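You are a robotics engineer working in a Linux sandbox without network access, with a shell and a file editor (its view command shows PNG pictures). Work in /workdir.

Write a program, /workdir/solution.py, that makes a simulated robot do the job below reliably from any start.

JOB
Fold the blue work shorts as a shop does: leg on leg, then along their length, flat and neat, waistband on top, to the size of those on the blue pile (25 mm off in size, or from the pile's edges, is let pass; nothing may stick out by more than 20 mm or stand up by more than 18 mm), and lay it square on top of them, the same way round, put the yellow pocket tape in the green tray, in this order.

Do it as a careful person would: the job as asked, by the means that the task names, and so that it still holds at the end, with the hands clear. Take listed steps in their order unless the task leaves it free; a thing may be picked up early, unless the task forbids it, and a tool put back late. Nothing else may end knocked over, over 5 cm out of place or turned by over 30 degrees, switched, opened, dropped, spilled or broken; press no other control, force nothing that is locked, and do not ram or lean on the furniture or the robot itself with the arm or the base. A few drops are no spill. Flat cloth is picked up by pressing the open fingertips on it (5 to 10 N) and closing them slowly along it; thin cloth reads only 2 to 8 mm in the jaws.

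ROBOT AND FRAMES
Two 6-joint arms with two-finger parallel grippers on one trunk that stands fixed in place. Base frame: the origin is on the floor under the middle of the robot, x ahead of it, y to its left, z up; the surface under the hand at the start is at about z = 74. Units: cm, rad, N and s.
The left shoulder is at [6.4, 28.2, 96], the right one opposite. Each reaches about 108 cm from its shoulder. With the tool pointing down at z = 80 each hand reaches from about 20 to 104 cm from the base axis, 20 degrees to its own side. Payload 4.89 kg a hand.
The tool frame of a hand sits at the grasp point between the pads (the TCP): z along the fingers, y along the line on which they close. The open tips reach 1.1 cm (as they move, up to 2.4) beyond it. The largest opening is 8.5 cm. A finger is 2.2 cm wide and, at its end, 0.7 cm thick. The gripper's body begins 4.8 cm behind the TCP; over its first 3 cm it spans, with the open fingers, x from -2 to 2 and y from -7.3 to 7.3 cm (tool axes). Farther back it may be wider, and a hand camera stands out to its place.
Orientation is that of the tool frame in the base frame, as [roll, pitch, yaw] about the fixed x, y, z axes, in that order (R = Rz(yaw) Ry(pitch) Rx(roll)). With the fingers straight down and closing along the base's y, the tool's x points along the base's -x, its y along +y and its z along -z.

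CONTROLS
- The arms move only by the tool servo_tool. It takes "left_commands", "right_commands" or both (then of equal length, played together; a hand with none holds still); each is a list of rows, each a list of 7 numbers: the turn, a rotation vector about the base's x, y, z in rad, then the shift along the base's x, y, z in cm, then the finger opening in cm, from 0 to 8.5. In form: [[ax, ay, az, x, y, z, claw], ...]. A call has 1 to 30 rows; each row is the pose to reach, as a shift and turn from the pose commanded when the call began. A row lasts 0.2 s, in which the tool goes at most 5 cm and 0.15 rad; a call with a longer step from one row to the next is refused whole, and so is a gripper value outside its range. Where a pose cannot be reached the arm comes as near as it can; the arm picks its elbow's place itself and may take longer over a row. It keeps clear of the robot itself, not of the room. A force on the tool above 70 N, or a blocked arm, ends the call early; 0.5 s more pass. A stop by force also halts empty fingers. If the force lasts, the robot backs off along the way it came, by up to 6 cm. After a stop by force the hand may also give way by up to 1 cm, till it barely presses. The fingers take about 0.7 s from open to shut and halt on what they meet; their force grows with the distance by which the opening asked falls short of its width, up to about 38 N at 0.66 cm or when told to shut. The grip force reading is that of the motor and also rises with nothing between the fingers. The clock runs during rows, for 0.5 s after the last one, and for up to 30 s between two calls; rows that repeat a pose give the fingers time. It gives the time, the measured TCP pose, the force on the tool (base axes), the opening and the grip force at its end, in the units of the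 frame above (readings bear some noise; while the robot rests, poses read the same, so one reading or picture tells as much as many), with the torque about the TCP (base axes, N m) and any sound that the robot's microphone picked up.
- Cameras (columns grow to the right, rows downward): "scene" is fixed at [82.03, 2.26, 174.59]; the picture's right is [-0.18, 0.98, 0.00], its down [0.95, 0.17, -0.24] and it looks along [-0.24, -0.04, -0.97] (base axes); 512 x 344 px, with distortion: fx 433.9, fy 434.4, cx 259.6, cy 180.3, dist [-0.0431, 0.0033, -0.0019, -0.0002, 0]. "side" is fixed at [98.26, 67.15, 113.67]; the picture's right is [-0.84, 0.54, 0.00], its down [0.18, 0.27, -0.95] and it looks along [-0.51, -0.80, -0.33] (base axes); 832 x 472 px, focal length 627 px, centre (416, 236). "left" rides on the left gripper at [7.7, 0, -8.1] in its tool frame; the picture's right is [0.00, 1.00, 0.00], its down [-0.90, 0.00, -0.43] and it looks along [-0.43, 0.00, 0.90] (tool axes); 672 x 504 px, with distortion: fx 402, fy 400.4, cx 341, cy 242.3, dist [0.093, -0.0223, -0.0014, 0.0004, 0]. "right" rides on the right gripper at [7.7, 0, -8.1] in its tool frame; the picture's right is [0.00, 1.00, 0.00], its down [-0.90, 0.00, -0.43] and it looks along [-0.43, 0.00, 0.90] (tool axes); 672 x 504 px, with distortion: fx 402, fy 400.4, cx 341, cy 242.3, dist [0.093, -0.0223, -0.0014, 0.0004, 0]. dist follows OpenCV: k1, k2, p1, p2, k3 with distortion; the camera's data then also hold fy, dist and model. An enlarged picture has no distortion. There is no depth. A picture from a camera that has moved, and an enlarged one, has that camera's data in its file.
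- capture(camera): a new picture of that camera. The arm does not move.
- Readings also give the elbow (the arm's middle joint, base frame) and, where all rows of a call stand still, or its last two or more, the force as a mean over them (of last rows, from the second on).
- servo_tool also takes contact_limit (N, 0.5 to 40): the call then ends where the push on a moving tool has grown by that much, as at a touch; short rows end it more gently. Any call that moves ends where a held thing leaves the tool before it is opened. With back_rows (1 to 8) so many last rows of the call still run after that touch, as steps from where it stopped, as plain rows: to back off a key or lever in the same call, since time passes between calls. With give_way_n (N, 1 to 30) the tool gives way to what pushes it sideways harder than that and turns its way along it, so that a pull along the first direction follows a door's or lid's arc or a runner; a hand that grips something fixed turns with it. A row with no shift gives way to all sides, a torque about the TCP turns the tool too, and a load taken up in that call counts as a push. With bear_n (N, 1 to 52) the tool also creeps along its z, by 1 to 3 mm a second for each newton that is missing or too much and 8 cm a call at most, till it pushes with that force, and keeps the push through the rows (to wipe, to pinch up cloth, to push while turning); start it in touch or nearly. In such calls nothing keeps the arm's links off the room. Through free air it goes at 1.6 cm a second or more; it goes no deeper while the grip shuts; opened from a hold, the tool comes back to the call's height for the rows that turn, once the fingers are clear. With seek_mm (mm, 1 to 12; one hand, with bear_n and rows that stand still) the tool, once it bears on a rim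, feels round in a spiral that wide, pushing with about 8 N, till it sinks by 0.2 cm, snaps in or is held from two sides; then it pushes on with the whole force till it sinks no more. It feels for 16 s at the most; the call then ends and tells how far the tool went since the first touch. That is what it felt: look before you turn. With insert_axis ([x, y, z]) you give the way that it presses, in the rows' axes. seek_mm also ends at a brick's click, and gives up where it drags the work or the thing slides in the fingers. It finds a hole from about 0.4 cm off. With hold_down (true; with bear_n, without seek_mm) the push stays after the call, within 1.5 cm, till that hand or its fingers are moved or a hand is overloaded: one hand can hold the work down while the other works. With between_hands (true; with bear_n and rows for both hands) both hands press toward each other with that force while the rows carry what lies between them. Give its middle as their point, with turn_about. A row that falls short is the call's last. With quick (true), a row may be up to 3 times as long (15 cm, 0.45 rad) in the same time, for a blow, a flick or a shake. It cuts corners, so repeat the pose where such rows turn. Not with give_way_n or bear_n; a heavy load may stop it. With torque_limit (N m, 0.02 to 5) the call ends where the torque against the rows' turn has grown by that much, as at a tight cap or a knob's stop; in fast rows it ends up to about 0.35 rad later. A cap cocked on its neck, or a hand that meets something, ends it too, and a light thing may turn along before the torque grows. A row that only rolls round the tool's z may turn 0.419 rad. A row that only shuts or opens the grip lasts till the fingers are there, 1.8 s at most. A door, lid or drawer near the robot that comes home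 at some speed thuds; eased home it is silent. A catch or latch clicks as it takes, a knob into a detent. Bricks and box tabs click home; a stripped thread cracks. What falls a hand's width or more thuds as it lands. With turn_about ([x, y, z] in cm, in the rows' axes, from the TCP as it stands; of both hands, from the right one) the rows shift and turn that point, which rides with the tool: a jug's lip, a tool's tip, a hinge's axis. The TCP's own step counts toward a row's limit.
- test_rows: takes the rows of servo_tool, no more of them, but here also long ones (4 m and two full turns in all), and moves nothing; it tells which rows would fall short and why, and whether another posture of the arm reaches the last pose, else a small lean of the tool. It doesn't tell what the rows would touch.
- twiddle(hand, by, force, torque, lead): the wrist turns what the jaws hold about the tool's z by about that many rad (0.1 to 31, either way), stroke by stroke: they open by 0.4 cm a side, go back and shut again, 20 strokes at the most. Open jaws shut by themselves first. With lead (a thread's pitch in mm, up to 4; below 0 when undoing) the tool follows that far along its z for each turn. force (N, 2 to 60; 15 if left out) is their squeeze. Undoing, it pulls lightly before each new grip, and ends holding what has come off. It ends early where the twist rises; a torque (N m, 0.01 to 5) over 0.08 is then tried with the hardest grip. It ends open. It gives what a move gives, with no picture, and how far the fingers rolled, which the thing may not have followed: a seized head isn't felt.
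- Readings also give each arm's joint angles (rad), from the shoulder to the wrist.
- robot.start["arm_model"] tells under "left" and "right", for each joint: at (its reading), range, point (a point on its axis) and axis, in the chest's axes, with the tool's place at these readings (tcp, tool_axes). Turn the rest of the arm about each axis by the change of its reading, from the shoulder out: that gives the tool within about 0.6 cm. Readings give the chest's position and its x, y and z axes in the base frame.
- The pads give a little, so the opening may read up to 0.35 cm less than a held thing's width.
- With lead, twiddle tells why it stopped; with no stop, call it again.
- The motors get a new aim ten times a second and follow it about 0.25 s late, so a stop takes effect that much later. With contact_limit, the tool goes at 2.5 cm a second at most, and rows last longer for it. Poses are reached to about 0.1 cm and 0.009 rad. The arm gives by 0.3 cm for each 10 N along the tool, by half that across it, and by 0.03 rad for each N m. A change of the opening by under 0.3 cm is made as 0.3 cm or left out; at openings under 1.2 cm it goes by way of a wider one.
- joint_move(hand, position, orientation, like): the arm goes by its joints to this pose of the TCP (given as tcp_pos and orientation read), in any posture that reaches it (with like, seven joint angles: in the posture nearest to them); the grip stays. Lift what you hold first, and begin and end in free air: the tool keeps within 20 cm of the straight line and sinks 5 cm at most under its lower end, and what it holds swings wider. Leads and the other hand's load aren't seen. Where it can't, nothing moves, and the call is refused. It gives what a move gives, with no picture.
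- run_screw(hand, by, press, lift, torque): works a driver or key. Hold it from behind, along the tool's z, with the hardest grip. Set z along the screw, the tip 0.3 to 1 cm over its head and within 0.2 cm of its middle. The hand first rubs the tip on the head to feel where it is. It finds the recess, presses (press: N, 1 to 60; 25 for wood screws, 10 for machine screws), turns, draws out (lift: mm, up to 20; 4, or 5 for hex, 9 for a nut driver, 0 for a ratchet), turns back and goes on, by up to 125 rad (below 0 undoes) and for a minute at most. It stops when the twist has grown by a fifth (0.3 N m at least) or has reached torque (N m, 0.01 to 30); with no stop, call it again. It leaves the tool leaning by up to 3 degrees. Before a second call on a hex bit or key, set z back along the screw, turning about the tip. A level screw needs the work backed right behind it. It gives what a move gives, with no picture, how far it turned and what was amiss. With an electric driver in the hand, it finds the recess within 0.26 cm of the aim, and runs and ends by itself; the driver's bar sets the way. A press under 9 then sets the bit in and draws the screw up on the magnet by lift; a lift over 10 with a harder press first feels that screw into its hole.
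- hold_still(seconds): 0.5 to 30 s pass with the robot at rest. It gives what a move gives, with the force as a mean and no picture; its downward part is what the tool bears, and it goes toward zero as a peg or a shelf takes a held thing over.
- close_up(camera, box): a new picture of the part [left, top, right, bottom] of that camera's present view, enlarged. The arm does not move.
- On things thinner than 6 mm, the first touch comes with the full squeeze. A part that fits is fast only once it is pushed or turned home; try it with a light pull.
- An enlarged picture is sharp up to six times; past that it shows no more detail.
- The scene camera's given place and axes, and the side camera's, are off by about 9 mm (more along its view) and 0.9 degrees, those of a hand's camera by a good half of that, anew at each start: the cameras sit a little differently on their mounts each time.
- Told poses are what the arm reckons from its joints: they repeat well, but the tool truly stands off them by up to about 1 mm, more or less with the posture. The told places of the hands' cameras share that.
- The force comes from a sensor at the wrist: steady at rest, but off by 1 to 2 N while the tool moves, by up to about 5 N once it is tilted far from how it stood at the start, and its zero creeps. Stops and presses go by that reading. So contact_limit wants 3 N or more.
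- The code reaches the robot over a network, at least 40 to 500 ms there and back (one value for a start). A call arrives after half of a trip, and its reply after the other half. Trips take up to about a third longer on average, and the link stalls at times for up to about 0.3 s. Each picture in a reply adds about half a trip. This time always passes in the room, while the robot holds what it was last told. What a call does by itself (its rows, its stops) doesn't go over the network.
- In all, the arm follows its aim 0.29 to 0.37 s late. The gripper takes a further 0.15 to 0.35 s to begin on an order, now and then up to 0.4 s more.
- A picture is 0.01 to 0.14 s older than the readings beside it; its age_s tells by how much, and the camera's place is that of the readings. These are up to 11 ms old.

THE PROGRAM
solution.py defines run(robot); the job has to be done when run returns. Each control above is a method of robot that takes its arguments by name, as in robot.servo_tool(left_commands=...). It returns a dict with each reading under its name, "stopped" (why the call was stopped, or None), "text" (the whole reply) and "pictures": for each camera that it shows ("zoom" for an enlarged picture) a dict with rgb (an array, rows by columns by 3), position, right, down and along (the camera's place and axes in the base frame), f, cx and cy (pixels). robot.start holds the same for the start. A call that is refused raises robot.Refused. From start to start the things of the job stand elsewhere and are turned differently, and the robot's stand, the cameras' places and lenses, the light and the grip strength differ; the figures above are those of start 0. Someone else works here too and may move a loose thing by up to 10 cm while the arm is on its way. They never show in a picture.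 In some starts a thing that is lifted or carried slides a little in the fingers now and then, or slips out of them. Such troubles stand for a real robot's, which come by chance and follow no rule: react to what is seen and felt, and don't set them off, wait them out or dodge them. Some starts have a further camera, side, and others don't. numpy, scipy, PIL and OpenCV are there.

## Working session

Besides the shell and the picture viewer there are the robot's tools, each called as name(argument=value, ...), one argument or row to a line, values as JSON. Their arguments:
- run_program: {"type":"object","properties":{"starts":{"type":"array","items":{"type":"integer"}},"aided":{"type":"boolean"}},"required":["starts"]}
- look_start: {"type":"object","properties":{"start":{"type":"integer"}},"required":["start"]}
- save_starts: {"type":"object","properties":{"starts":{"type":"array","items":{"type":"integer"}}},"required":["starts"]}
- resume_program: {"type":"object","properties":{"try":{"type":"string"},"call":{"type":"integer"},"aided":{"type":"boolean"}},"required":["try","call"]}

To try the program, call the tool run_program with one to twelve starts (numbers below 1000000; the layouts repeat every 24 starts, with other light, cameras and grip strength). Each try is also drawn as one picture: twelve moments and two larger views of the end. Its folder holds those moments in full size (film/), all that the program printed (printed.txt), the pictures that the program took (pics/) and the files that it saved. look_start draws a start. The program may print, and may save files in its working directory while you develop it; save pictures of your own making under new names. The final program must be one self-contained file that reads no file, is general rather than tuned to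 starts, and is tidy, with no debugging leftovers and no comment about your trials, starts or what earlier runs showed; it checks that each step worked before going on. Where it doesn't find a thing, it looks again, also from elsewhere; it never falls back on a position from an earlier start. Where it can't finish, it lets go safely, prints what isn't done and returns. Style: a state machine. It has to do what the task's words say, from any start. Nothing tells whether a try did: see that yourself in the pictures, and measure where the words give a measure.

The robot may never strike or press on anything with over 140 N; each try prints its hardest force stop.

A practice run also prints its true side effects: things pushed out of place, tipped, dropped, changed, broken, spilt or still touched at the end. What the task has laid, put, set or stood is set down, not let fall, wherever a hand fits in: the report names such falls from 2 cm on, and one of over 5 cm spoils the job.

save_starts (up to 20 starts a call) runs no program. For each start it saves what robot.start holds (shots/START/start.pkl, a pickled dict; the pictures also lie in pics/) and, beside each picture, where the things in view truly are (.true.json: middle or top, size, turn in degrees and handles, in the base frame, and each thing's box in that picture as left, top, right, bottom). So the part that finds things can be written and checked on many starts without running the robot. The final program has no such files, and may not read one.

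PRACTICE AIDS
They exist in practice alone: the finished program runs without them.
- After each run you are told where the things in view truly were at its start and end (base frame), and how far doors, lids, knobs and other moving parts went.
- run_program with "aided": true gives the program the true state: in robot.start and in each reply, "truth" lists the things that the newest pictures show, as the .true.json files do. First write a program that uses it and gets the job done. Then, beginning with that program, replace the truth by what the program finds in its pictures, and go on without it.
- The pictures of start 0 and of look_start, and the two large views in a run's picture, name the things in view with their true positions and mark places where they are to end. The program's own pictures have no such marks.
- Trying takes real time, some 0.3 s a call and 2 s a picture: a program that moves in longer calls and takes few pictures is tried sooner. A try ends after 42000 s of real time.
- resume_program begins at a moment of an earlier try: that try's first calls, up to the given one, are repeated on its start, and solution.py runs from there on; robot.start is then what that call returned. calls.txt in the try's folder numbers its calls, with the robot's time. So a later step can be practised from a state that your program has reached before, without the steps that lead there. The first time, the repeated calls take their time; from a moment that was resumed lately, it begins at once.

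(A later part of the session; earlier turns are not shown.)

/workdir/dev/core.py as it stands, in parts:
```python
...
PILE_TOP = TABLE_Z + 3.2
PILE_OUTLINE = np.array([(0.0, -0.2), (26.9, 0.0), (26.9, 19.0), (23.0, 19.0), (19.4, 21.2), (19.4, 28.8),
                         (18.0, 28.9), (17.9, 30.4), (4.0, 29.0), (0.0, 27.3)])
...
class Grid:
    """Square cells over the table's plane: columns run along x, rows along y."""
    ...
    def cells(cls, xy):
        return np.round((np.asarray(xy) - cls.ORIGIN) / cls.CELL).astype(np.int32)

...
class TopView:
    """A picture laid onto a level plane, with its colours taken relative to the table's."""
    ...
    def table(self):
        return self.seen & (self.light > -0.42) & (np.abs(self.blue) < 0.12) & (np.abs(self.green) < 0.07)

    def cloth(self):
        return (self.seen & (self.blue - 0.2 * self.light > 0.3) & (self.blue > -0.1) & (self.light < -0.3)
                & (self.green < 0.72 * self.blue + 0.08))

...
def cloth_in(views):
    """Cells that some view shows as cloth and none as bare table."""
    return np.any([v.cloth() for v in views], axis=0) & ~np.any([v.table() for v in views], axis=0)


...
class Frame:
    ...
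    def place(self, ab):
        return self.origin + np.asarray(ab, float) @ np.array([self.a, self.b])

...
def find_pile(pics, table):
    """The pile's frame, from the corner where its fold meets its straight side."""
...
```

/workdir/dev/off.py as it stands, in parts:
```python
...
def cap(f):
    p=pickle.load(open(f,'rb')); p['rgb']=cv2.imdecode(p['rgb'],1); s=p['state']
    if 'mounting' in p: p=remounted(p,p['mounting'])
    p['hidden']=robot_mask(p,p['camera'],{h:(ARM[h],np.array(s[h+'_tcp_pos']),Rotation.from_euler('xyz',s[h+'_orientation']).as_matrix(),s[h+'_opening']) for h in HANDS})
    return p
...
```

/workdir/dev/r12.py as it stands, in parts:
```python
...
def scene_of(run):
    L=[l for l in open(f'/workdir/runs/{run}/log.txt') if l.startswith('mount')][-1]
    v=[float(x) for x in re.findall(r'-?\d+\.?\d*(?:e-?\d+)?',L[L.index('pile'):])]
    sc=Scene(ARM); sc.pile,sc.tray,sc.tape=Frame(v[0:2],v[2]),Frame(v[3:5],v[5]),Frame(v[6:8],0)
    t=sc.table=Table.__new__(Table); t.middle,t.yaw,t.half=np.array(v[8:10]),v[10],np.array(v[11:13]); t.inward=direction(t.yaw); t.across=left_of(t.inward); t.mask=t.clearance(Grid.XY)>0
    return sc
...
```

run_program(
  starts=[170,182,178,180,183,190],
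  aided=true,
)

```text
start 170: the program ran to its end; ended at 283 s after 156 calls; force stops 0; side effects: none; picture: runs/022_start170/film.png
truly, at the start (base frame, cm): blue work shorts middle [91.5, 17.5, 76.6], its own corners (two of the hem, then the upper outer ends) [[93.6, 25.3, 74.1], [95.9, 7.8, 74.1], [90.9, 18.5, 76.1], [93.8, 19.7, 76.8]], the middle of its top edge [94.9, 24.9, 76.4], 21% lying open; yellow pocket tape middle [86.3, 52.1, 75.4], turned -92.0 degrees; green tray top [70.5, -26.0, 74.4], turned -90.0 degrees; green tray middle [70.5, -26.0, 75.2], turned -90.0 degrees
truly, at the end (base frame, cm): blue work shorts middle [91.1, -20.5, 78.1], its own corners (two of the hem, then the upper outer ends) [[103.5, -33.8, 78.5], [103.6, -31.8, 78.4], [104.9, -23.5, 79.7], [106.3, -24.0, 78.2]], the middle of its top edge [103.0, -6.6, 77.3], 29% lying open; yellow pocket tape middle [70.5, -26.0, 75.8], turned -89.0 degrees; green tray top [70.5, -26.0, 74.4], turned -90.0 degrees; green tray middle [70.5, -26.0, 75.2], turned -90.0 degrees; folded blue work shorts middle [93.7, -22.2, 76.4], turned -73.0 degrees; folded blue work shorts middle [92.7, -21.4, 74.8], turned -76.0 degrees
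PARK_TAPE: the tape is not in the fingers
PARK_TAPE: stopped in row 8 (left hand): the held thing left the tool; the commanded pose is now the measured one
PARK_TAPE: the tape is out of reach
doubled FOLD C [0.8, 1.8, 74.2] W [-1.8, 18.2, 77.0] [-0.8, 19.4, 74.8] H [-37.5, 26.8, 63.4] [-41.4, 24.6, 62.4] top 78.1 box [[-39.
skew 1.2
FLING 1 STACK C [33.2, 2.3, 74.4] W [31.6, 18.5, 78.0] [31.9, 19.7, 75.1] H [26.6, 28.2, 74.9] [26.3, 25.9, 74.6] top 82.8 box [[8.1, 
STACK 1 SMOOTH C [27.2, 2.9, 77.4] W [24.1, 19.3, 80.1] [25.5, 20.6, 78.3] H [20.0, 29.2, 78.5] [20.6, 27.2, 78.5] top 81.3 box [[0.6, 
SMOOTH 1 CHECK_STACK C [27.2, 3.0, 77.3] W [24.2, 19.8, 79.7] [25.4, 20.7, 78.2] H [20.0, 29.3, 78.5] [20.6, 27.4, 78.4] top 80.4 box [[0.5, 
STOW_TAPE: the tape is out of reach
STOW_TAPE: stopped in row 6 (right hand): the held thing left the tool; the commanded pose is now the measured one
SURVEY CALIBRATE PARK_TAPE PARK_TAPE PARK_TAPE PARK_TAPE PARK_TAPE INSPECT PARK_TAPE PARK_TAPE INSPECT PARK_TAPE INSPECT LIFT_HEAP TAKE_TAIL SPREAD INSPECT REGRIP SPREAD INSPECT LEG_ON_LEG LAY_DOUBLED CHECK_LEGS FOLD FLING STACK SMOOTH CHECK_STACK STOW_TAPE STOW_TAPE STOW_TAPE CHECK_TAPE t 283

start 182: the program ran to its end; ended at 269 s after 151 calls; force stops 1, the hardest at 70 N; side effects: none; picture: runs/022_start182/film.png
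truly, at the start (base frame, cm): blue work shorts middle [90.3, 14.0, 76.6], its own corners (two of the hem, then the upper outer ends) [[89.7, 22.1, 74.1], [97.6, 6.3, 74.1], [89.4, 14.8, 76.1], [91.7, 16.9, 76.8]], the middle of its top edge [91.1, 22.2, 76.4], 21% lying open; yellow pocket tape middle [62.9, 45.3, 75.4], turned 145.0 degrees; green tray top [65.5, -26.0, 74.4], turned -90.0 degrees; green tray middle [65.5, -26.0, 75.2], turned -90.0 degrees
truly, at the end (base frame, cm): blue work shorts middle [90.3, 14.0, 76.6], its own corners (two of the hem, then the upper outer ends) [[89.7, 22.1, 74.1], [97.6, 6.3, 74.1], [89.4, 14.8, 76.1], [91.7, 16.9, 76.8]], the middle of its top edge [91.1, 22.2, 76.4], 21% lying open; yellow pocket tape middle [63.3, -45.2, 75.4], turned -96.0 degrees; green tray top [65.5, -26.0, 74.4], turned -90.0 degrees; green tray middle [65.5, -26.0, 75.2], turned -90.0 degrees
PARK_TAPE: stopped in row 5 (right hand): the held thing left the tool; the commanded pose is now the measured one
LIFT_HEAP: stopped in row 1 (left hand): the held thing left the tool; the commanded pose is now the measured one
LIFT_HEAP: stopped in row 8 (right hand): the force on the tool passed its limit at 70 N (the readings are from after the stop); the commanded pose is now the measured one
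LIFT_HEAP: stopped in row 1 (right hand): the held thing left the tool; the commanded pose is now the measured one
LIFT_HEAP: stopped in row 13 (right hand): the held thing left the tool; the commanded pose is now the measured one
LIFT_HEAP: stopped in row 1 (left hand): the held thing left the tool; the commanded pose is now the measured one
LIFT_HEAP: stopped in row 1 (left hand): the held thing left the tool; the commanded pose is now the measured one
LIFT_HEAP: stopped in row 1 (right hand): the held thing left the tool; the commanded pose is now the measured one
LIFT_HEAP: an arm fell short
LIFT_HEAP: stopped in row 5 (left hand): the held thing left the tool; the commanded pose is now the measured one
TAKE_TAIL: stopped in row 7 (left hand): the held thing left the tool; the commanded pose is now the measured one
LIFT_HEAP: stopped in row 1 (right hand): the held thing left the tool; the commanded pose is now the measured one
LIFT_HEAP: stopped in row 1 (right hand): the held thing left the tool; the commanded pose is now the measured one
LIFT_HEAP: an arm fell short
LIFT_HEAP: stopped in row 1 (right hand): the held thing left the tool; the commanded pose is now the measured one
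LIFT_HEAP: stopped in row 4 (left hand): the held thing left the tool; the commanded pose is now the measured one
TAKE_TAIL: stopped in row 7 (left hand): the held thing left the tool; the commanded pose is now the measured one
time cap
Not done: fold the shorts and lay them on the pile
Not done: put the tape in the tray
SURVEY CALIBRATE PARK_TAPE PARK_TAPE PARK_TAPE PARK_TAPE INSPECT LIFT_HEAP INSPECT LIFT_HEAP INSPECT LIFT_HEAP INSPECT LIFT_HEAP INSPECT LIFT_HEAP INSPECT LIFT_HEAP INSPECT LIFT_HEAP INSPECT LIFT_HEAP INSPECT LIFT_HEAP TAKE_TAIL INSPECT LIFT_HEAP INSPECT LIFT_HEAP INSPECT LIFT_HEAP INSPECT LIFT_HEAP INSPECT LIFT_HEAP TAKE_TAIL INSPECT LIFT_HEAP t 269

start 178: the program ran to its end; ended at 311 s after 138 calls; force stops 0; side effects: none; picture: runs/022_start178/film.png
truly, at the start (base frame, cm): blue work shorts middle [81.2, -0.5, 76.6], its own corners (two of the hem, then the upper outer ends) [[83.9, 7.1, 74.1], [84.9, -10.5, 74.1], [80.7, 0.6, 76.1], [83.7, 1.6, 76.8]], the middle of its top edge [85.2, 6.7, 76.4], 21% lying open; yellow pocket tape middle [58.6, 14.7, 75.4], turned 87.0 degrees; green tray top [60.5, -41.0, 74.4], turned -90.0 degrees; green tray middle [60.5, -41.0, 75.2], turned -90.0 degrees; folded blue work shorts middle [84.1, -39.6, 76.4], turned -98.0 degrees
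truly, at the end (base frame, cm): blue work shorts middle [75.1, 7.6, 75.1], its own corners (two of the hem, then the upper outer ends) [[71.3, 22.5, 74.9], [99.0, 27.6, 77.4], [93.7, -7.1, 75.3], [61.2, -14.8, 76.9]], the middle of its top edge [77.7, -11.1, 74.7], 57% lying open; yellow pocket tape middle [58.6, -59.8, 75.4], turned 87.0 degrees; green tray top [60.5, -41.0, 74.4], turned -90.0 degrees; green tray middle [60.5, -41.0, 75.2], turned -90.0 degrees
doubled INSPECT C [-0.0, -0.0, 74.1] W [-0.0, 17.3, 76.6] [0.2, 16.7, 74.2] H [-43.6, 27.7, 75.8] [-46.1, 30.1, 75.8] top 77.7 box [[-46
time cap
Not done: fold the shorts and lay them on the pile
Not done: put the tape in the tray
SURVEY CALIBRATE PARK_TAPE PARK_TAPE INSPECT LIFT_HEAP TAKE_TAIL SPREAD INSPECT REGRIP SPREAD INSPECT LEG_ON_LEG LAY_DOUBLED CHECK_LEGS INSPECT LIFT_HEAP TAKE_TAIL SPREAD INSPECT REGRIP SPREAD INSPECT REGRIP SPREAD INSPECT REGRIP LIFT_HEAP TAKE_TAIL SPREAD INSPECT REGRIP SPREAD INSPECT REGRIP SPREAD t 311

start 180: the program ran to its end; ended at 385 s after 150 calls; force stops 0; side effects: none; picture: runs/022_start180/film.png
truly, at the start (base frame, cm): blue work shorts middle [78.3, 5.8, 76.6], its own corners (two of the hem, then the upper outer ends) [[80.3, 13.6, 74.1], [82.9, -3.8, 74.1], [77.7, 6.8, 76.1], [80.6, 8.1, 76.8]], the middle of its top edge [81.6, 13.3, 76.4], 21% lying open; yellow pocket tape middle [63.5, 36.3, 75.4], turned 55.0 degrees; green tray top [55.5, -36.0, 74.4], turned -90.0 degrees; green tray middle [55.5, -36.0, 75.2], turned -90.0 degrees; folded blue work shorts middle [82.1, -37.1, 76.4], turned -108.0 degrees; folded blue work shorts middle [82.3, -35.8, 74.8], turned -110.0 degrees
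truly, at the end (base frame, cm): blue work shorts middle [81.5, -35.0, 78.1], its own corners (two of the hem, then the upper outer ends) [[82.5, -52.3, 77.9], [80.4, -53.3, 77.1], [93.6, -44.5, 78.8], [97.0, -42.0, 77.2]], the middle of its top edge [99.8, -26.8, 78.4], 32% lying open; yellow pocket tape middle [55.3, -35.8, 75.8], turned 65.0 degrees; green tray top [55.5, -36.0, 74.4], turned -90.0 degrees; green tray middle [55.5, -36.0, 75.2], turned -90.0 degrees; folded blue work shorts middle [82.1, -37.1, 76.4], turned -108.0 degrees; folded blue work shorts middle [82.3, -35.8, 74.8], turned -110.0 degrees
PARK_TAPE: the tape is not in the fingers
doubled FOLD C [-0.6, -0.1, 75.1] W [-1.0, 18.6, 75.7] [0.8, 15.0, 74.8] H [-44.1, 28.8, 75.1] [-45.8, 31.8, 76.3] top 77.7 box [[-45
skew 0.0
FLING 1 STACK C [33.4, -0.2, 75.0] W [33.6, 18.4, 76.2] [35.0, 14.6, 74.6] H [24.6, 28.5, 75.3] [20.3, 30.7, 76.0] top 82.9 box [[9.0,
STACK 1 SMOOTH C [27.1, 0.4, 78.4] W [26.5, 19.0, 79.2] [29.4, 15.6, 77.5] H [18.9, 29.5, 78.2] [17.2, 31.6, 77.2] top 80.3 box [[0.7, 
SMOOTH 1 CHECK_STACK C [27.2, 0.3, 78.4] W [26.9, 19.0, 78.8] [29.4, 15.6, 77.2] H [18.9, 29.9, 77.9] [17.2, 31.5, 77.1] top 80.2 box [[0.8, 
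SURVEY CALIBRATE PARK_TAPE PARK_TAPE PARK_TAPE PARK_TAPE INSPECT LIFT_HEAP TAKE_TAIL SPREAD INSPECT REGRIP SPREAD INSPECT REGRIP SPREAD INSPECT REGRIP LIFT_HEAP TAKE_TAIL SPREAD INSPECT REGRIP SPREAD INSPECT LEG_ON_LEG LAY_DOUBLED CHECK_LEGS FOLD FLING STACK SMOOTH CHECK_STACK STOW_TAPE CHECK_TAPE t 384

start 183: the program ran to its end; ended at 356 s after 154 calls; force stops 0; side effects: none; picture: runs/022_start183/film.png
truly, at the start (base frame, cm): blue work shorts middle [74.2, 2.3, 76.6], its own corners (two of the hem, then the upper outer ends) [[77.2, 9.8, 74.1], [77.4, -7.8, 74.1], [73.8, 3.4, 76.1], [76.8, 4.3, 76.8]], the middle of its top edge [78.5, 9.3, 76.4], 21% lying open; yellow pocket tape middle [61.9, 26.0, 75.4], turned -39.0 degrees; green tray top [60.5, -36.0, 74.4], turned -90.0 degrees; green tray middle [60.5, -36.0, 75.2], turned -90.0 degrees; folded blue work shorts middle [82.1, -30.8, 76.4], turned -89.0 degrees; folded blue work shorts middle [81.3, -31.0, 74.8], turned -92.0 degrees
truly, at the end (base frame, cm): blue work shorts middle [80.6, -28.8, 78.2], its own corners (two of the hem, then the upper outer ends) [[87.6, -45.9, 78.8], [90.2, -42.3, 78.8], [93.1, -34.1, 79.2], [95.9, -32.3, 79.1]], the middle of its top edge [94.9, -16.5, 78.9], 30% lying open; yellow pocket tape middle [60.7, -35.4, 75.8], turned -34.0 degrees; green tray top [60.5, -36.0, 74.4], turned -90.0 degrees; green tray middle [60.5, -36.0, 75.2], turned -90.0 degrees; folded blue work shorts middle [82.1, -30.8, 76.4], turned -89.0 degrees; folded blue work shorts middle [81.3, -31.0, 74.8], turned -92.0 degrees
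SPREAD: the cloth slipped out
TAKE_TAIL: stopped in row 30 (left hand): the held thing left the tool; the commanded pose is now the measured one
doubled FOLD C [-0.7, 0.2, 75.5] W [-2.8, 17.2, 77.5] [0.1, 16.1, 76.0] H [-44.7, 30.5, 74.7] [-48.7, 27.8, 75.6] top 78.7 box [[-46.
skew 0.0
FLING 1 STACK C [33.0, 1.2, 76.7] W [31.5, 17.4, 77.6] [33.9, 16.1, 75.7] H [25.7, 29.0, 75.2] [27.4, 25.4, 74.5] top 82.7 box [[7.7, 
STACK 1 SMOOTH C [26.3, 1.2, 79.0] W [24.1, 17.9, 80.2] [27.5, 16.8, 79.3] H [19.1, 30.1, 78.9] [21.7, 26.9, 78.8] top 81.5 box [[0.4, 
SMOOTH 1 CHECK_STACK C [26.4, 1.1, 78.9] W [24.6, 18.7, 79.2] [27.4, 16.9, 79.1] H [19.0, 30.5, 78.8] [21.6, 26.9, 78.8] top 80.0 box [[0.3, 
SURVEY CALIBRATE PARK_TAPE PARK_TAPE INSPECT LIFT_HEAP TAKE_TAIL SPREAD INSPECT REGRIP SPREAD TAKE_TAIL TAKE_TAIL SPREAD INSPECT REGRIP SPREAD INSPECT REGRIP SPREAD INSPECT REGRIP LIFT_HEAP TAKE_TAIL SPREAD INSPECT REGRIP SPREAD INSPECT LEG_ON_LEG LAY_DOUBLED CHECK_LEGS FOLD FLING STACK SMOOTH CHECK_STACK STOW_TAPE CHECK_TAPE t 356

start 190: the program ran to its end; ended at 218 s after 110 calls; force stops 0; side effects: none; picture: runs/022_start190/film.png
truly, at the start (base frame, cm): blue work shorts middle [84.6, 5.6, 76.6], its own corners (two of the hem, then the upper outer ends) [[87.8, 13.0, 74.1], [87.5, -4.6, 74.1], [84.2, 6.7, 76.1], [87.2, 7.5, 76.8]], the middle of its top edge [89.1, 12.5, 76.4], 21% lying open; yellow pocket tape middle [61.1, 31.7, 75.4], turned 104.0 degrees; green tray top [60.5, -31.0, 74.4], turned -90.0 degrees; green tray middle [60.5, -31.0, 75.2], turned -90.0 degrees; folded blue work shorts middle [84.5, -25.3, 76.4], turned -84.0 degrees; folded blue work shorts middle [83.8, -25.1, 74.8], turned -87.0 degrees
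truly, at the end (base frame, cm): blue work shorts middle [82.5, -23.8, 78.2], its own corners (two of the hem, then the upper outer ends) [[89.3, -37.6, 77.4], [90.7, -36.3, 78.4], [96.5, -27.9, 79.1], [97.9, -28.3, 77.7]], the middle of its top edge [96.5, -11.3, 77.3], 30% lying open; yellow pocket tape middle [60.5, -31.3, 75.8], turned 101.0 degrees; green tray top [60.5, -31.0, 74.4], turned -90.0 degrees; green tray middle [60.5, -31.0, 75.2], turned -90.0 degrees; folded blue work shorts middle [84.5, -25.3, 76.4], turned -84.0 degrees; folded blue work shorts middle [83.8, -25.1, 74.8], turned -87.0 degrees
PARK_TAPE: the tape is not in the fingers
doubled FOLD C [0.2, 0.9, 74.2] W [-0.7, 17.6, 76.4] [0.1, 17.9, 74.4] H [-42.1, 29.0, 75.5] [-46.5, 27.2, 74.2] top 77.8 box [[-46.0
skew 0.0
FLING 1 STACK C [32.1, 1.9, 74.1] W [32.8, 17.5, 76.8] [32.5, 18.6, 74.4] H [23.7, 27.5, 76.6] [25.7, 26.5, 75.9] top 82.6 box [[8.5, 
STACK 1 SMOOTH C [27.2, 2.7, 77.3] W [25.5, 18.2, 80.3] [26.9, 19.7, 77.8] H [17.0, 27.8, 77.8] [19.1, 27.1, 78.5] top 81.4 box [[0.2, 
SMOOTH 1 CHECK_STACK C [27.2, 2.7, 77.3] W [25.5, 19.2, 79.1] [26.9, 19.8, 77.7] H [17.3, 28.1, 77.4] [18.9, 27.0, 78.4] top 80.0 box [[0.1, 
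SURVEY CALIBRATE PARK_TAPE PARK_TAPE PARK_TAPE PARK_TAPE INSPECT LIFT_HEAP TAKE_TAIL SPREAD INSPECT REGRIP SPREAD INSPECT LEG_ON_LEG LAY_DOUBLED CHECK_LEGS FOLD FLING STACK SMOOTH CHECK_STACK STOW_TAPE CHECK_TAPE t 218
```

```bash
cd /workdir/runs; cat /tmp/lg.sh; sed -n '1,140p' 022_start182/log.txt | grep -v '^       own' | cut -c1-260
```

```text
# usage: lg.sh run from-tag
awk "/== $2/{f=1} f" /workdir/runs/$1/log.txt | grep -v capture | sed 's/own .*neck/neck/; s/wall [0-9]* //' | cut -c1-${3:-200}
== SURVEY
  #1 rows 5 wall 10 t 1.9  L [ 46.1  27.  128. ] F[ 0.   0.1 -0.5] o8.50 R [ 46.1 -27.  128. ] F[-0.6 -1.1  0.6] o8.50
  #2 capture left SURVEY
  #3 capture right SURVEY
  #4 rows 3 wall 21 t 5.0  L [ 58.1  27.  134. ] F[ 0.4  1.  -0.7] o8.50 R [ 58.1 -26.9 134. ] F[ 0.2 -0.5 -0.7] o8.50
  #5 capture left SURVEY
  #6 capture right SURVEY
== CALIBRATE
  #7 rows 5 wall 42 t 11.5  L [ 66.8  42.9 113.6] F[-0.1 -0.7 -0.1] o8.50 R [ 67.8 -22.6 113.6] F[ 0.5 -1.1 -0.7] o8.50
  #8 capture left CALIBRATE
  #9 capture right CALIBRATE
  #10 rows 8 wall 55 t 15.7  L [64.9 49.5 95.7] F[0.  0.4 1.4] o8.50 R [ 68.1 -29.5  95.7] F[-1.4 -0.4  1.4] o8.50
  #11 capture left CALIBRATE
  #12 capture right CALIBRATE
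mount {'left': [-0.15, -0.37, -0.12, 0.14, 0.0, 0.05], 'right': [-0.54, 0.31, 0.14, 0.05, 0.34, -0.38]} pile [73.7  0.7] 88.96725419042934 tray [ 65.6 -26. ] 90.0 tape [62.9 45.3] table [87.6  3.6] 0.0 [30.5 55. ]
[{'name': 'yellow pocket tape', 'centre': [62.9, 45.3, 75.4], 'size': [5.0, 4.8, 2.8], 'yaw': 145.0, 'tilt': 0, 'foot_top_z': [74.0, 76.8]}, {'name': 'green tray', 'top': [65.5, -26.0, 74.4], 'size': [13.0, 7.6], 'yaw': -90.0}, {'name': 'green tray', 'centre':
== PARK_TAPE
  #13 rows 5 wall 79 t 22.7  L [67.1 46.6 97.7] F[-0.5  0.3  0.5] o8.50
  #14 capture left PARK_TAPE
  #15 rows 6 wall 89 t 26.0  L [63.  45.3 81. ] F[0.2 0.3 0.3] o8.50 R [ 44. -46. 116.] F[-0.2 -0.5 -0.4] o8.50
  #16 rows 5 wall 97 t 28.9  L [62.9 45.3 76.5] F[-0.1 -0.2  0.1] o8.50
  #17 rows 1 wall 101 t 30.8  L [62.9 45.3 76.5] F[ 0.3 -0.2  0.3] o5.81
  #18 rows 16 wall 112 t 35.1  L [ 63.5 -11.5  79. ] F[-0.5  0.8 -1.5] o4.76
  #19 rows 5 wall 118 t 36.9 stopped in row 4 (left hand): the force on the tool changed by as much as was asked; the commanded pose now li L [ 63.5 -11.5  77.9] F[ 0.5 -0.3  0.1] o4.76
  #20 rows 3 wall 122 t 38.3 stopped in row 2 (left hand): the force on the tool changed by as much as was asked; the commanded pose now li L [ 63.5 -11.5  77.9] F[ 0.4 -0.1  1. ] o4.76
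  #21 rows 3 wall 126 t 39.7 stopped in row 2 (left hand): the force on the tool changed by as much as was asked; the commanded pose now li L [ 63.5 -11.5  77.9] F[0.  0.3 1.2] o4.76
  #22 rows 6 wall 131 t 42.0  L [ 63.6 -11.4  84.1] F[-0.1 -0.1 -0.4] o6.16
== PARK_TAPE
  #23 rows 9 wall 138 t 45.0  L [ 43.9  45.9 115.9] F[0.2 0.2 0.1] o8.50 R [ 67.7 -10.3  97.6] F[-0.4 -0.4  0.2] o8.50
  #24 capture right PARK_TAPE
  #25 rows 4 wall 147 t 48.0  L [ 44.  46. 116.] F[-0.2 -0.1 -1.1] o8.50 R [ 63.  -11.5  81. ] F[ 0.  -0.1 -0.2] o8.50
  #26 rows 5 wall 153 t 50.9  R [ 62.9 -11.5  76.5] F[ 0.7 -0.1  0.5] o8.50
  #27 rows 1 wall 158 t 52.8  R [ 62.9 -11.5  76.5] F[ 0.6 -0.2  0.7] o4.72
  #28 rows 11 wall 164 t 54.7 stopped in row 5 (right hand): the held thing left the tool; the commanded pose is now the measured one R [ 63.5 -20.8  80.9] F[ 0.2  0.2 -0.2] o3.81
     ! stopped in row 5 (right hand): the held thing left the tool; the commanded pose is now the measured one
TROUBLE Trouble('stopped in row 5 (right hand): the held thing left the tool; the commanded pose is now the measured one')
== trouble
  #29 capture scene trouble
  #30 capture side trouble
== PARK_TAPE
  #31 rows 5 wall 180 t 58.8  R [ 67.1 -10.3  97.7] F[ 0.  -0.6  0.2] o8.50
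  #32 capture right PARK_TAPE
  #33 rows 4 wall 191 t 61.7  L [ 44.  46. 116.] F[-0.1  0.2 -0.6] o8.50 R [ 64.  -12.2  81. ] F[-0.3  0.3  0.2] o8.50
  #34 rows 5 wall 198 t 64.7  R [ 64.  -12.2  76.4] F[ 0.3 -0.3  0.2] o8.50
  #35 rows 1 wall 203 t 66.9  R [ 64.  -12.2  76.5] F[-0.4 -0.6 -0.3] o4.72
  #36 rows 11 wall 216 t 70.2  R [ 63.5 -45.   77.9] F[ 0.3  0.2 -1.3] o4.72
  #37 rows 3 wall 221 t 71.9  R [ 63.5 -45.   76.5] F[0.3 0.3 0.9] o4.72
  #38 rows 6 wall 227 t 74.1  R [ 63.6 -45.   82.5] F[-0.3 -0.5 -1.2] o6.16
== PARK_TAPE
== INSPECT
  #39 rows 8 wall 234 t 77.1  L [ 74.    2.5 118.3] F[ 0.9  1.  -0.2] o8.50 R [ 78.7 -35.1 121.1] F[ 0.3  0.1 -0.4] o8.50
  #40 capture left INSPECT
  #41 capture right INSPECT
area 813.75 seam None lay None
== LIFT_HEAP
  #42 rows 8 wall 256 t 82.3  L [83.9 -9.9 78.7] F[-7.9  1.5 30.6] o5.08
  #43 rows 13 wall 280 t 85.9  L [84.  -9.5 79.5] F[ 5.4 -0.2  8.5] o0.00
  #44 rows 1 wall 287 t 87.2 stopped in row 1 (left hand): the held thing left the tool; the commanded pose is now the measured one L [83.7 -9.8 80.3] F[ 0.   0.5 -0.9] o0.00
     ! stopped in row 1 (left hand): the held thing left the tool; the commanded pose is now the measured one
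TROUBLE Trouble('stopped in row 1 (left hand): the held thing left the tool; the commanded pose is now the measured one')
== trouble
  #45 capture scene trouble
  #46 capture side trouble
== INSPECT
  #47 rows 7 wall 305 t 91.1  L [ 73.8   2.7 118.4] F[ 0.5  0.2 -0.6] o8.50 R [ 78.4 -34.9 121.1] F[ 0.  -0.4 -0.7] o8.50
  #48 capture left INSPECT
  #49 capture right INSPECT
area 815.5 seam None lay None
== LIFT_HEAP
  #50 rows 8 wall 328 t 96.2 stopped in row 8 (right hand): the force on the tool passed its limit at 70 N (the readings are from after the R [ 84.1 -35.   79.4] F[-1.  -0.4  1.5] o4.51
TROUBLE Trouble('stopped in row 8 (right hand): the force on the tool passed its limit at 70 N (the readings are from after the stop); the commanded pose is now the measured one')
== trouble
  #51 capture scene trouble
  #52 capture side trouble
== INSPECT
  #53 rows 7 wall 351 t 100.3  L [ 74.    2.6 118.2] F[ 0.2  0.8 -0.7] o8.50 R [ 78.5 -35.  121.1] F[ 0.2 -0.6 -0.5] o8.47
  #54 capture left INSPECT
  #55 capture right INSPECT
area 815.4375 seam None lay None
== LIFT_HEAP
  #56 rows 9 wall 376 t 105.6  R [ 98.8 -36.3  79.2] F[-3.9 -0.5 37.3] o5.00
  #57 rows 13 wall 399 t 109.4  R [ 98.7 -36.1  79.6] F[ 1.9 -1.2  7.7] o0.00
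  #58 rows 1 wall 406 t 110.8 stopped in row 1 (right hand): the held thing left the tool; the commanded pose is now the measured one R [ 97.6 -36.4  80.3] F[ 0.7 -1.1 -1. ] o0.00
     ! stopped in row 1 (right hand): the held thing left the tool; the commanded pose is now the measured one
TROUBLE Trouble('stopped in row 1 (right hand): the held thing left the tool; the commanded pose is now the measured one')
== trouble
  #59 capture scene trouble
  #60 capture side trouble
== INSPECT
  #61 rows 7 wall 423 t 114.8  L [ 74.    2.7 118.3] F[ 0.3  0.3 -0.1] o8.50 R [ 78.5 -35.  121.1] F[ 0.2 -0.2 -1.3] o8.50
  #62 capture left INSPECT
  #63 capture right INSPECT
area 815.125 seam None lay None
== LIFT_HEAP
  #64 rows 9 wall 445 t 120.0  R [106.5 -25.2  79.1] F[-0.3 -4.3 31.3] o4.93
  #65 rows 13 wall 467 t 123.4 stopped in row 13 (right hand): the held thing left the tool; the commanded pose is now the measured one R [105.8 -24.8  79.6] F[0.6 0.2 3.6] o0.00
     ! stopped in row 13 (right hand): the held thing left the tool; the commanded pose is now the measured one
TROUBLE Trouble('stopped in row 13 (right hand): the held thing left the tool; the commanded pose is now the measured one')
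== trouble
  #66 capture scene trouble
  #67 capture side trouble
== INSPECT
```

View /workdir/runs/022_start182/film.png

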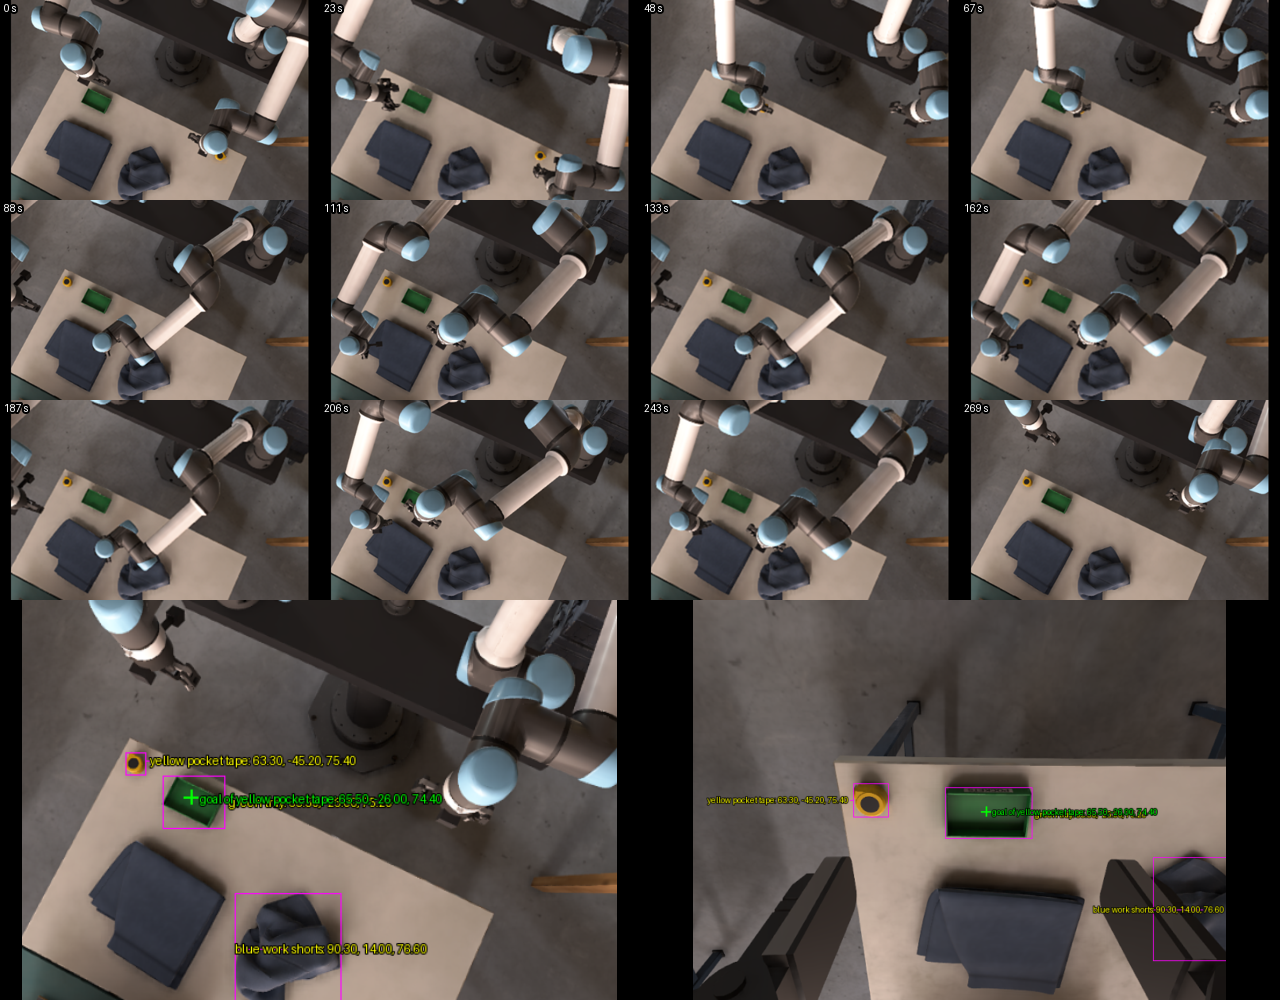

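```bash
cd /workdir/dev; cat r12.py | head -60; cat > s29.py <<'EOF'
from r12 import *
import core
run=sys.argv[1]; sc=scene_of(run)
ps=[cap(f'/workdir/runs/{run}/cap{n:03d}.pkl') for n in (2,3,5,6,8,9,11,12)]
ims=[cv2.resize(p['rgb'][...,::-1],(448,336)) for p in ps]
for sel in (ps[:4],ps):
    views=[TopView(p,PILE_TOP-0.6,sc.table.mask) for p in sel]
    cl=cloth_in(views); anyc=np.any([v.cloth() for v in views],axis=0); tb=np.any([v.table() for v in views],axis=0)
    im=np.dstack([cl*255,(anyc&~cl)*255,tb*120]).astype(np.uint8)
    f=find_pile(sel,sc.table); print(f and (f.origin,f.yaw))
    if f: cv2.polylines(im,[Grid.cells(f.place(PILE_OUTLINE))],True,(255,255,255))
    ims.append(cv2.resize(im[100:560,170:500].transpose(1,0,2)[::-1,::-1].copy(),(448,336)))
ims+= [ims[0]*0]*2
cv2.imwrite('/tmp/a.png',np.vstack([np.hstack(ims[k:k+4]) for k in (0,4,8)]))
EOF
python3 s29.py 022_start182
```

```text
from off import *
import importlib.util
exec(open('/workdir/dev/job.py').read())
import ast
def scene_of(run):
    L=[l for l in open(f'/workdir/runs/{run}/log.txt') if l.startswith('mount')][-1]
    v=[float(x) for x in re.findall(r'-?\d+\.?\d*(?:e-?\d+)?',L[L.index('pile'):])]
    sc=Scene(ARM); sc.pile,sc.tray,sc.tape=Frame(v[0:2],v[2]),Frame(v[3:5],v[5]),Frame(v[6:8],0)
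    t=sc.table=Table.__new__(Table); t.middle,t.yaw,t.half=np.array(v[8:10]),v[10],np.array(v[11:13]); t.inward=direction(t.yaw); t.across=left_of(t.inward); t.mask=t.clearance(Grid.XY)>0
    return sc
if __name__=='__main__':
  ims=[]
  for r in sys.argv[1].split(','):
    sc=scene_of(r)
    for g in groups(r):
        if g[0]['tag']!='TAKE_TAIL': continue
        sh=sc.shorts(g[:1]); c=(76,12); im=zoom(g[:1],c,(22,26),74.7,9,2.5)
        px=lambda p:(int((c[1]+26-p[1])*9),int((c[0]+22-p[0])*9))
        for tip,way,ang in corners(sh.mask,3.0): cv2.circle(im,px(tip),7,(255,0,255),1); cv2.putText(im,'%d'%ang,px(tip-3*way),0,0.5,(255,0,255),1)
        cv2.polylines(im,[np.array([px(p) for p in Grid.outline(sh.mask)])],True,(0,255,0),1)
        cv2.putText(im,r,(30,im.shape[0]-8),0,0.5,(0,255,255),1); ims.append(im)
  cv2.imwrite('/tmp/a.png',mont(ims,4,468))
(array([80.2, -3.4]), np.float64(112.30930614094882))
(array([74.3,  0.7]), np.float64(88.67809950784658))
```

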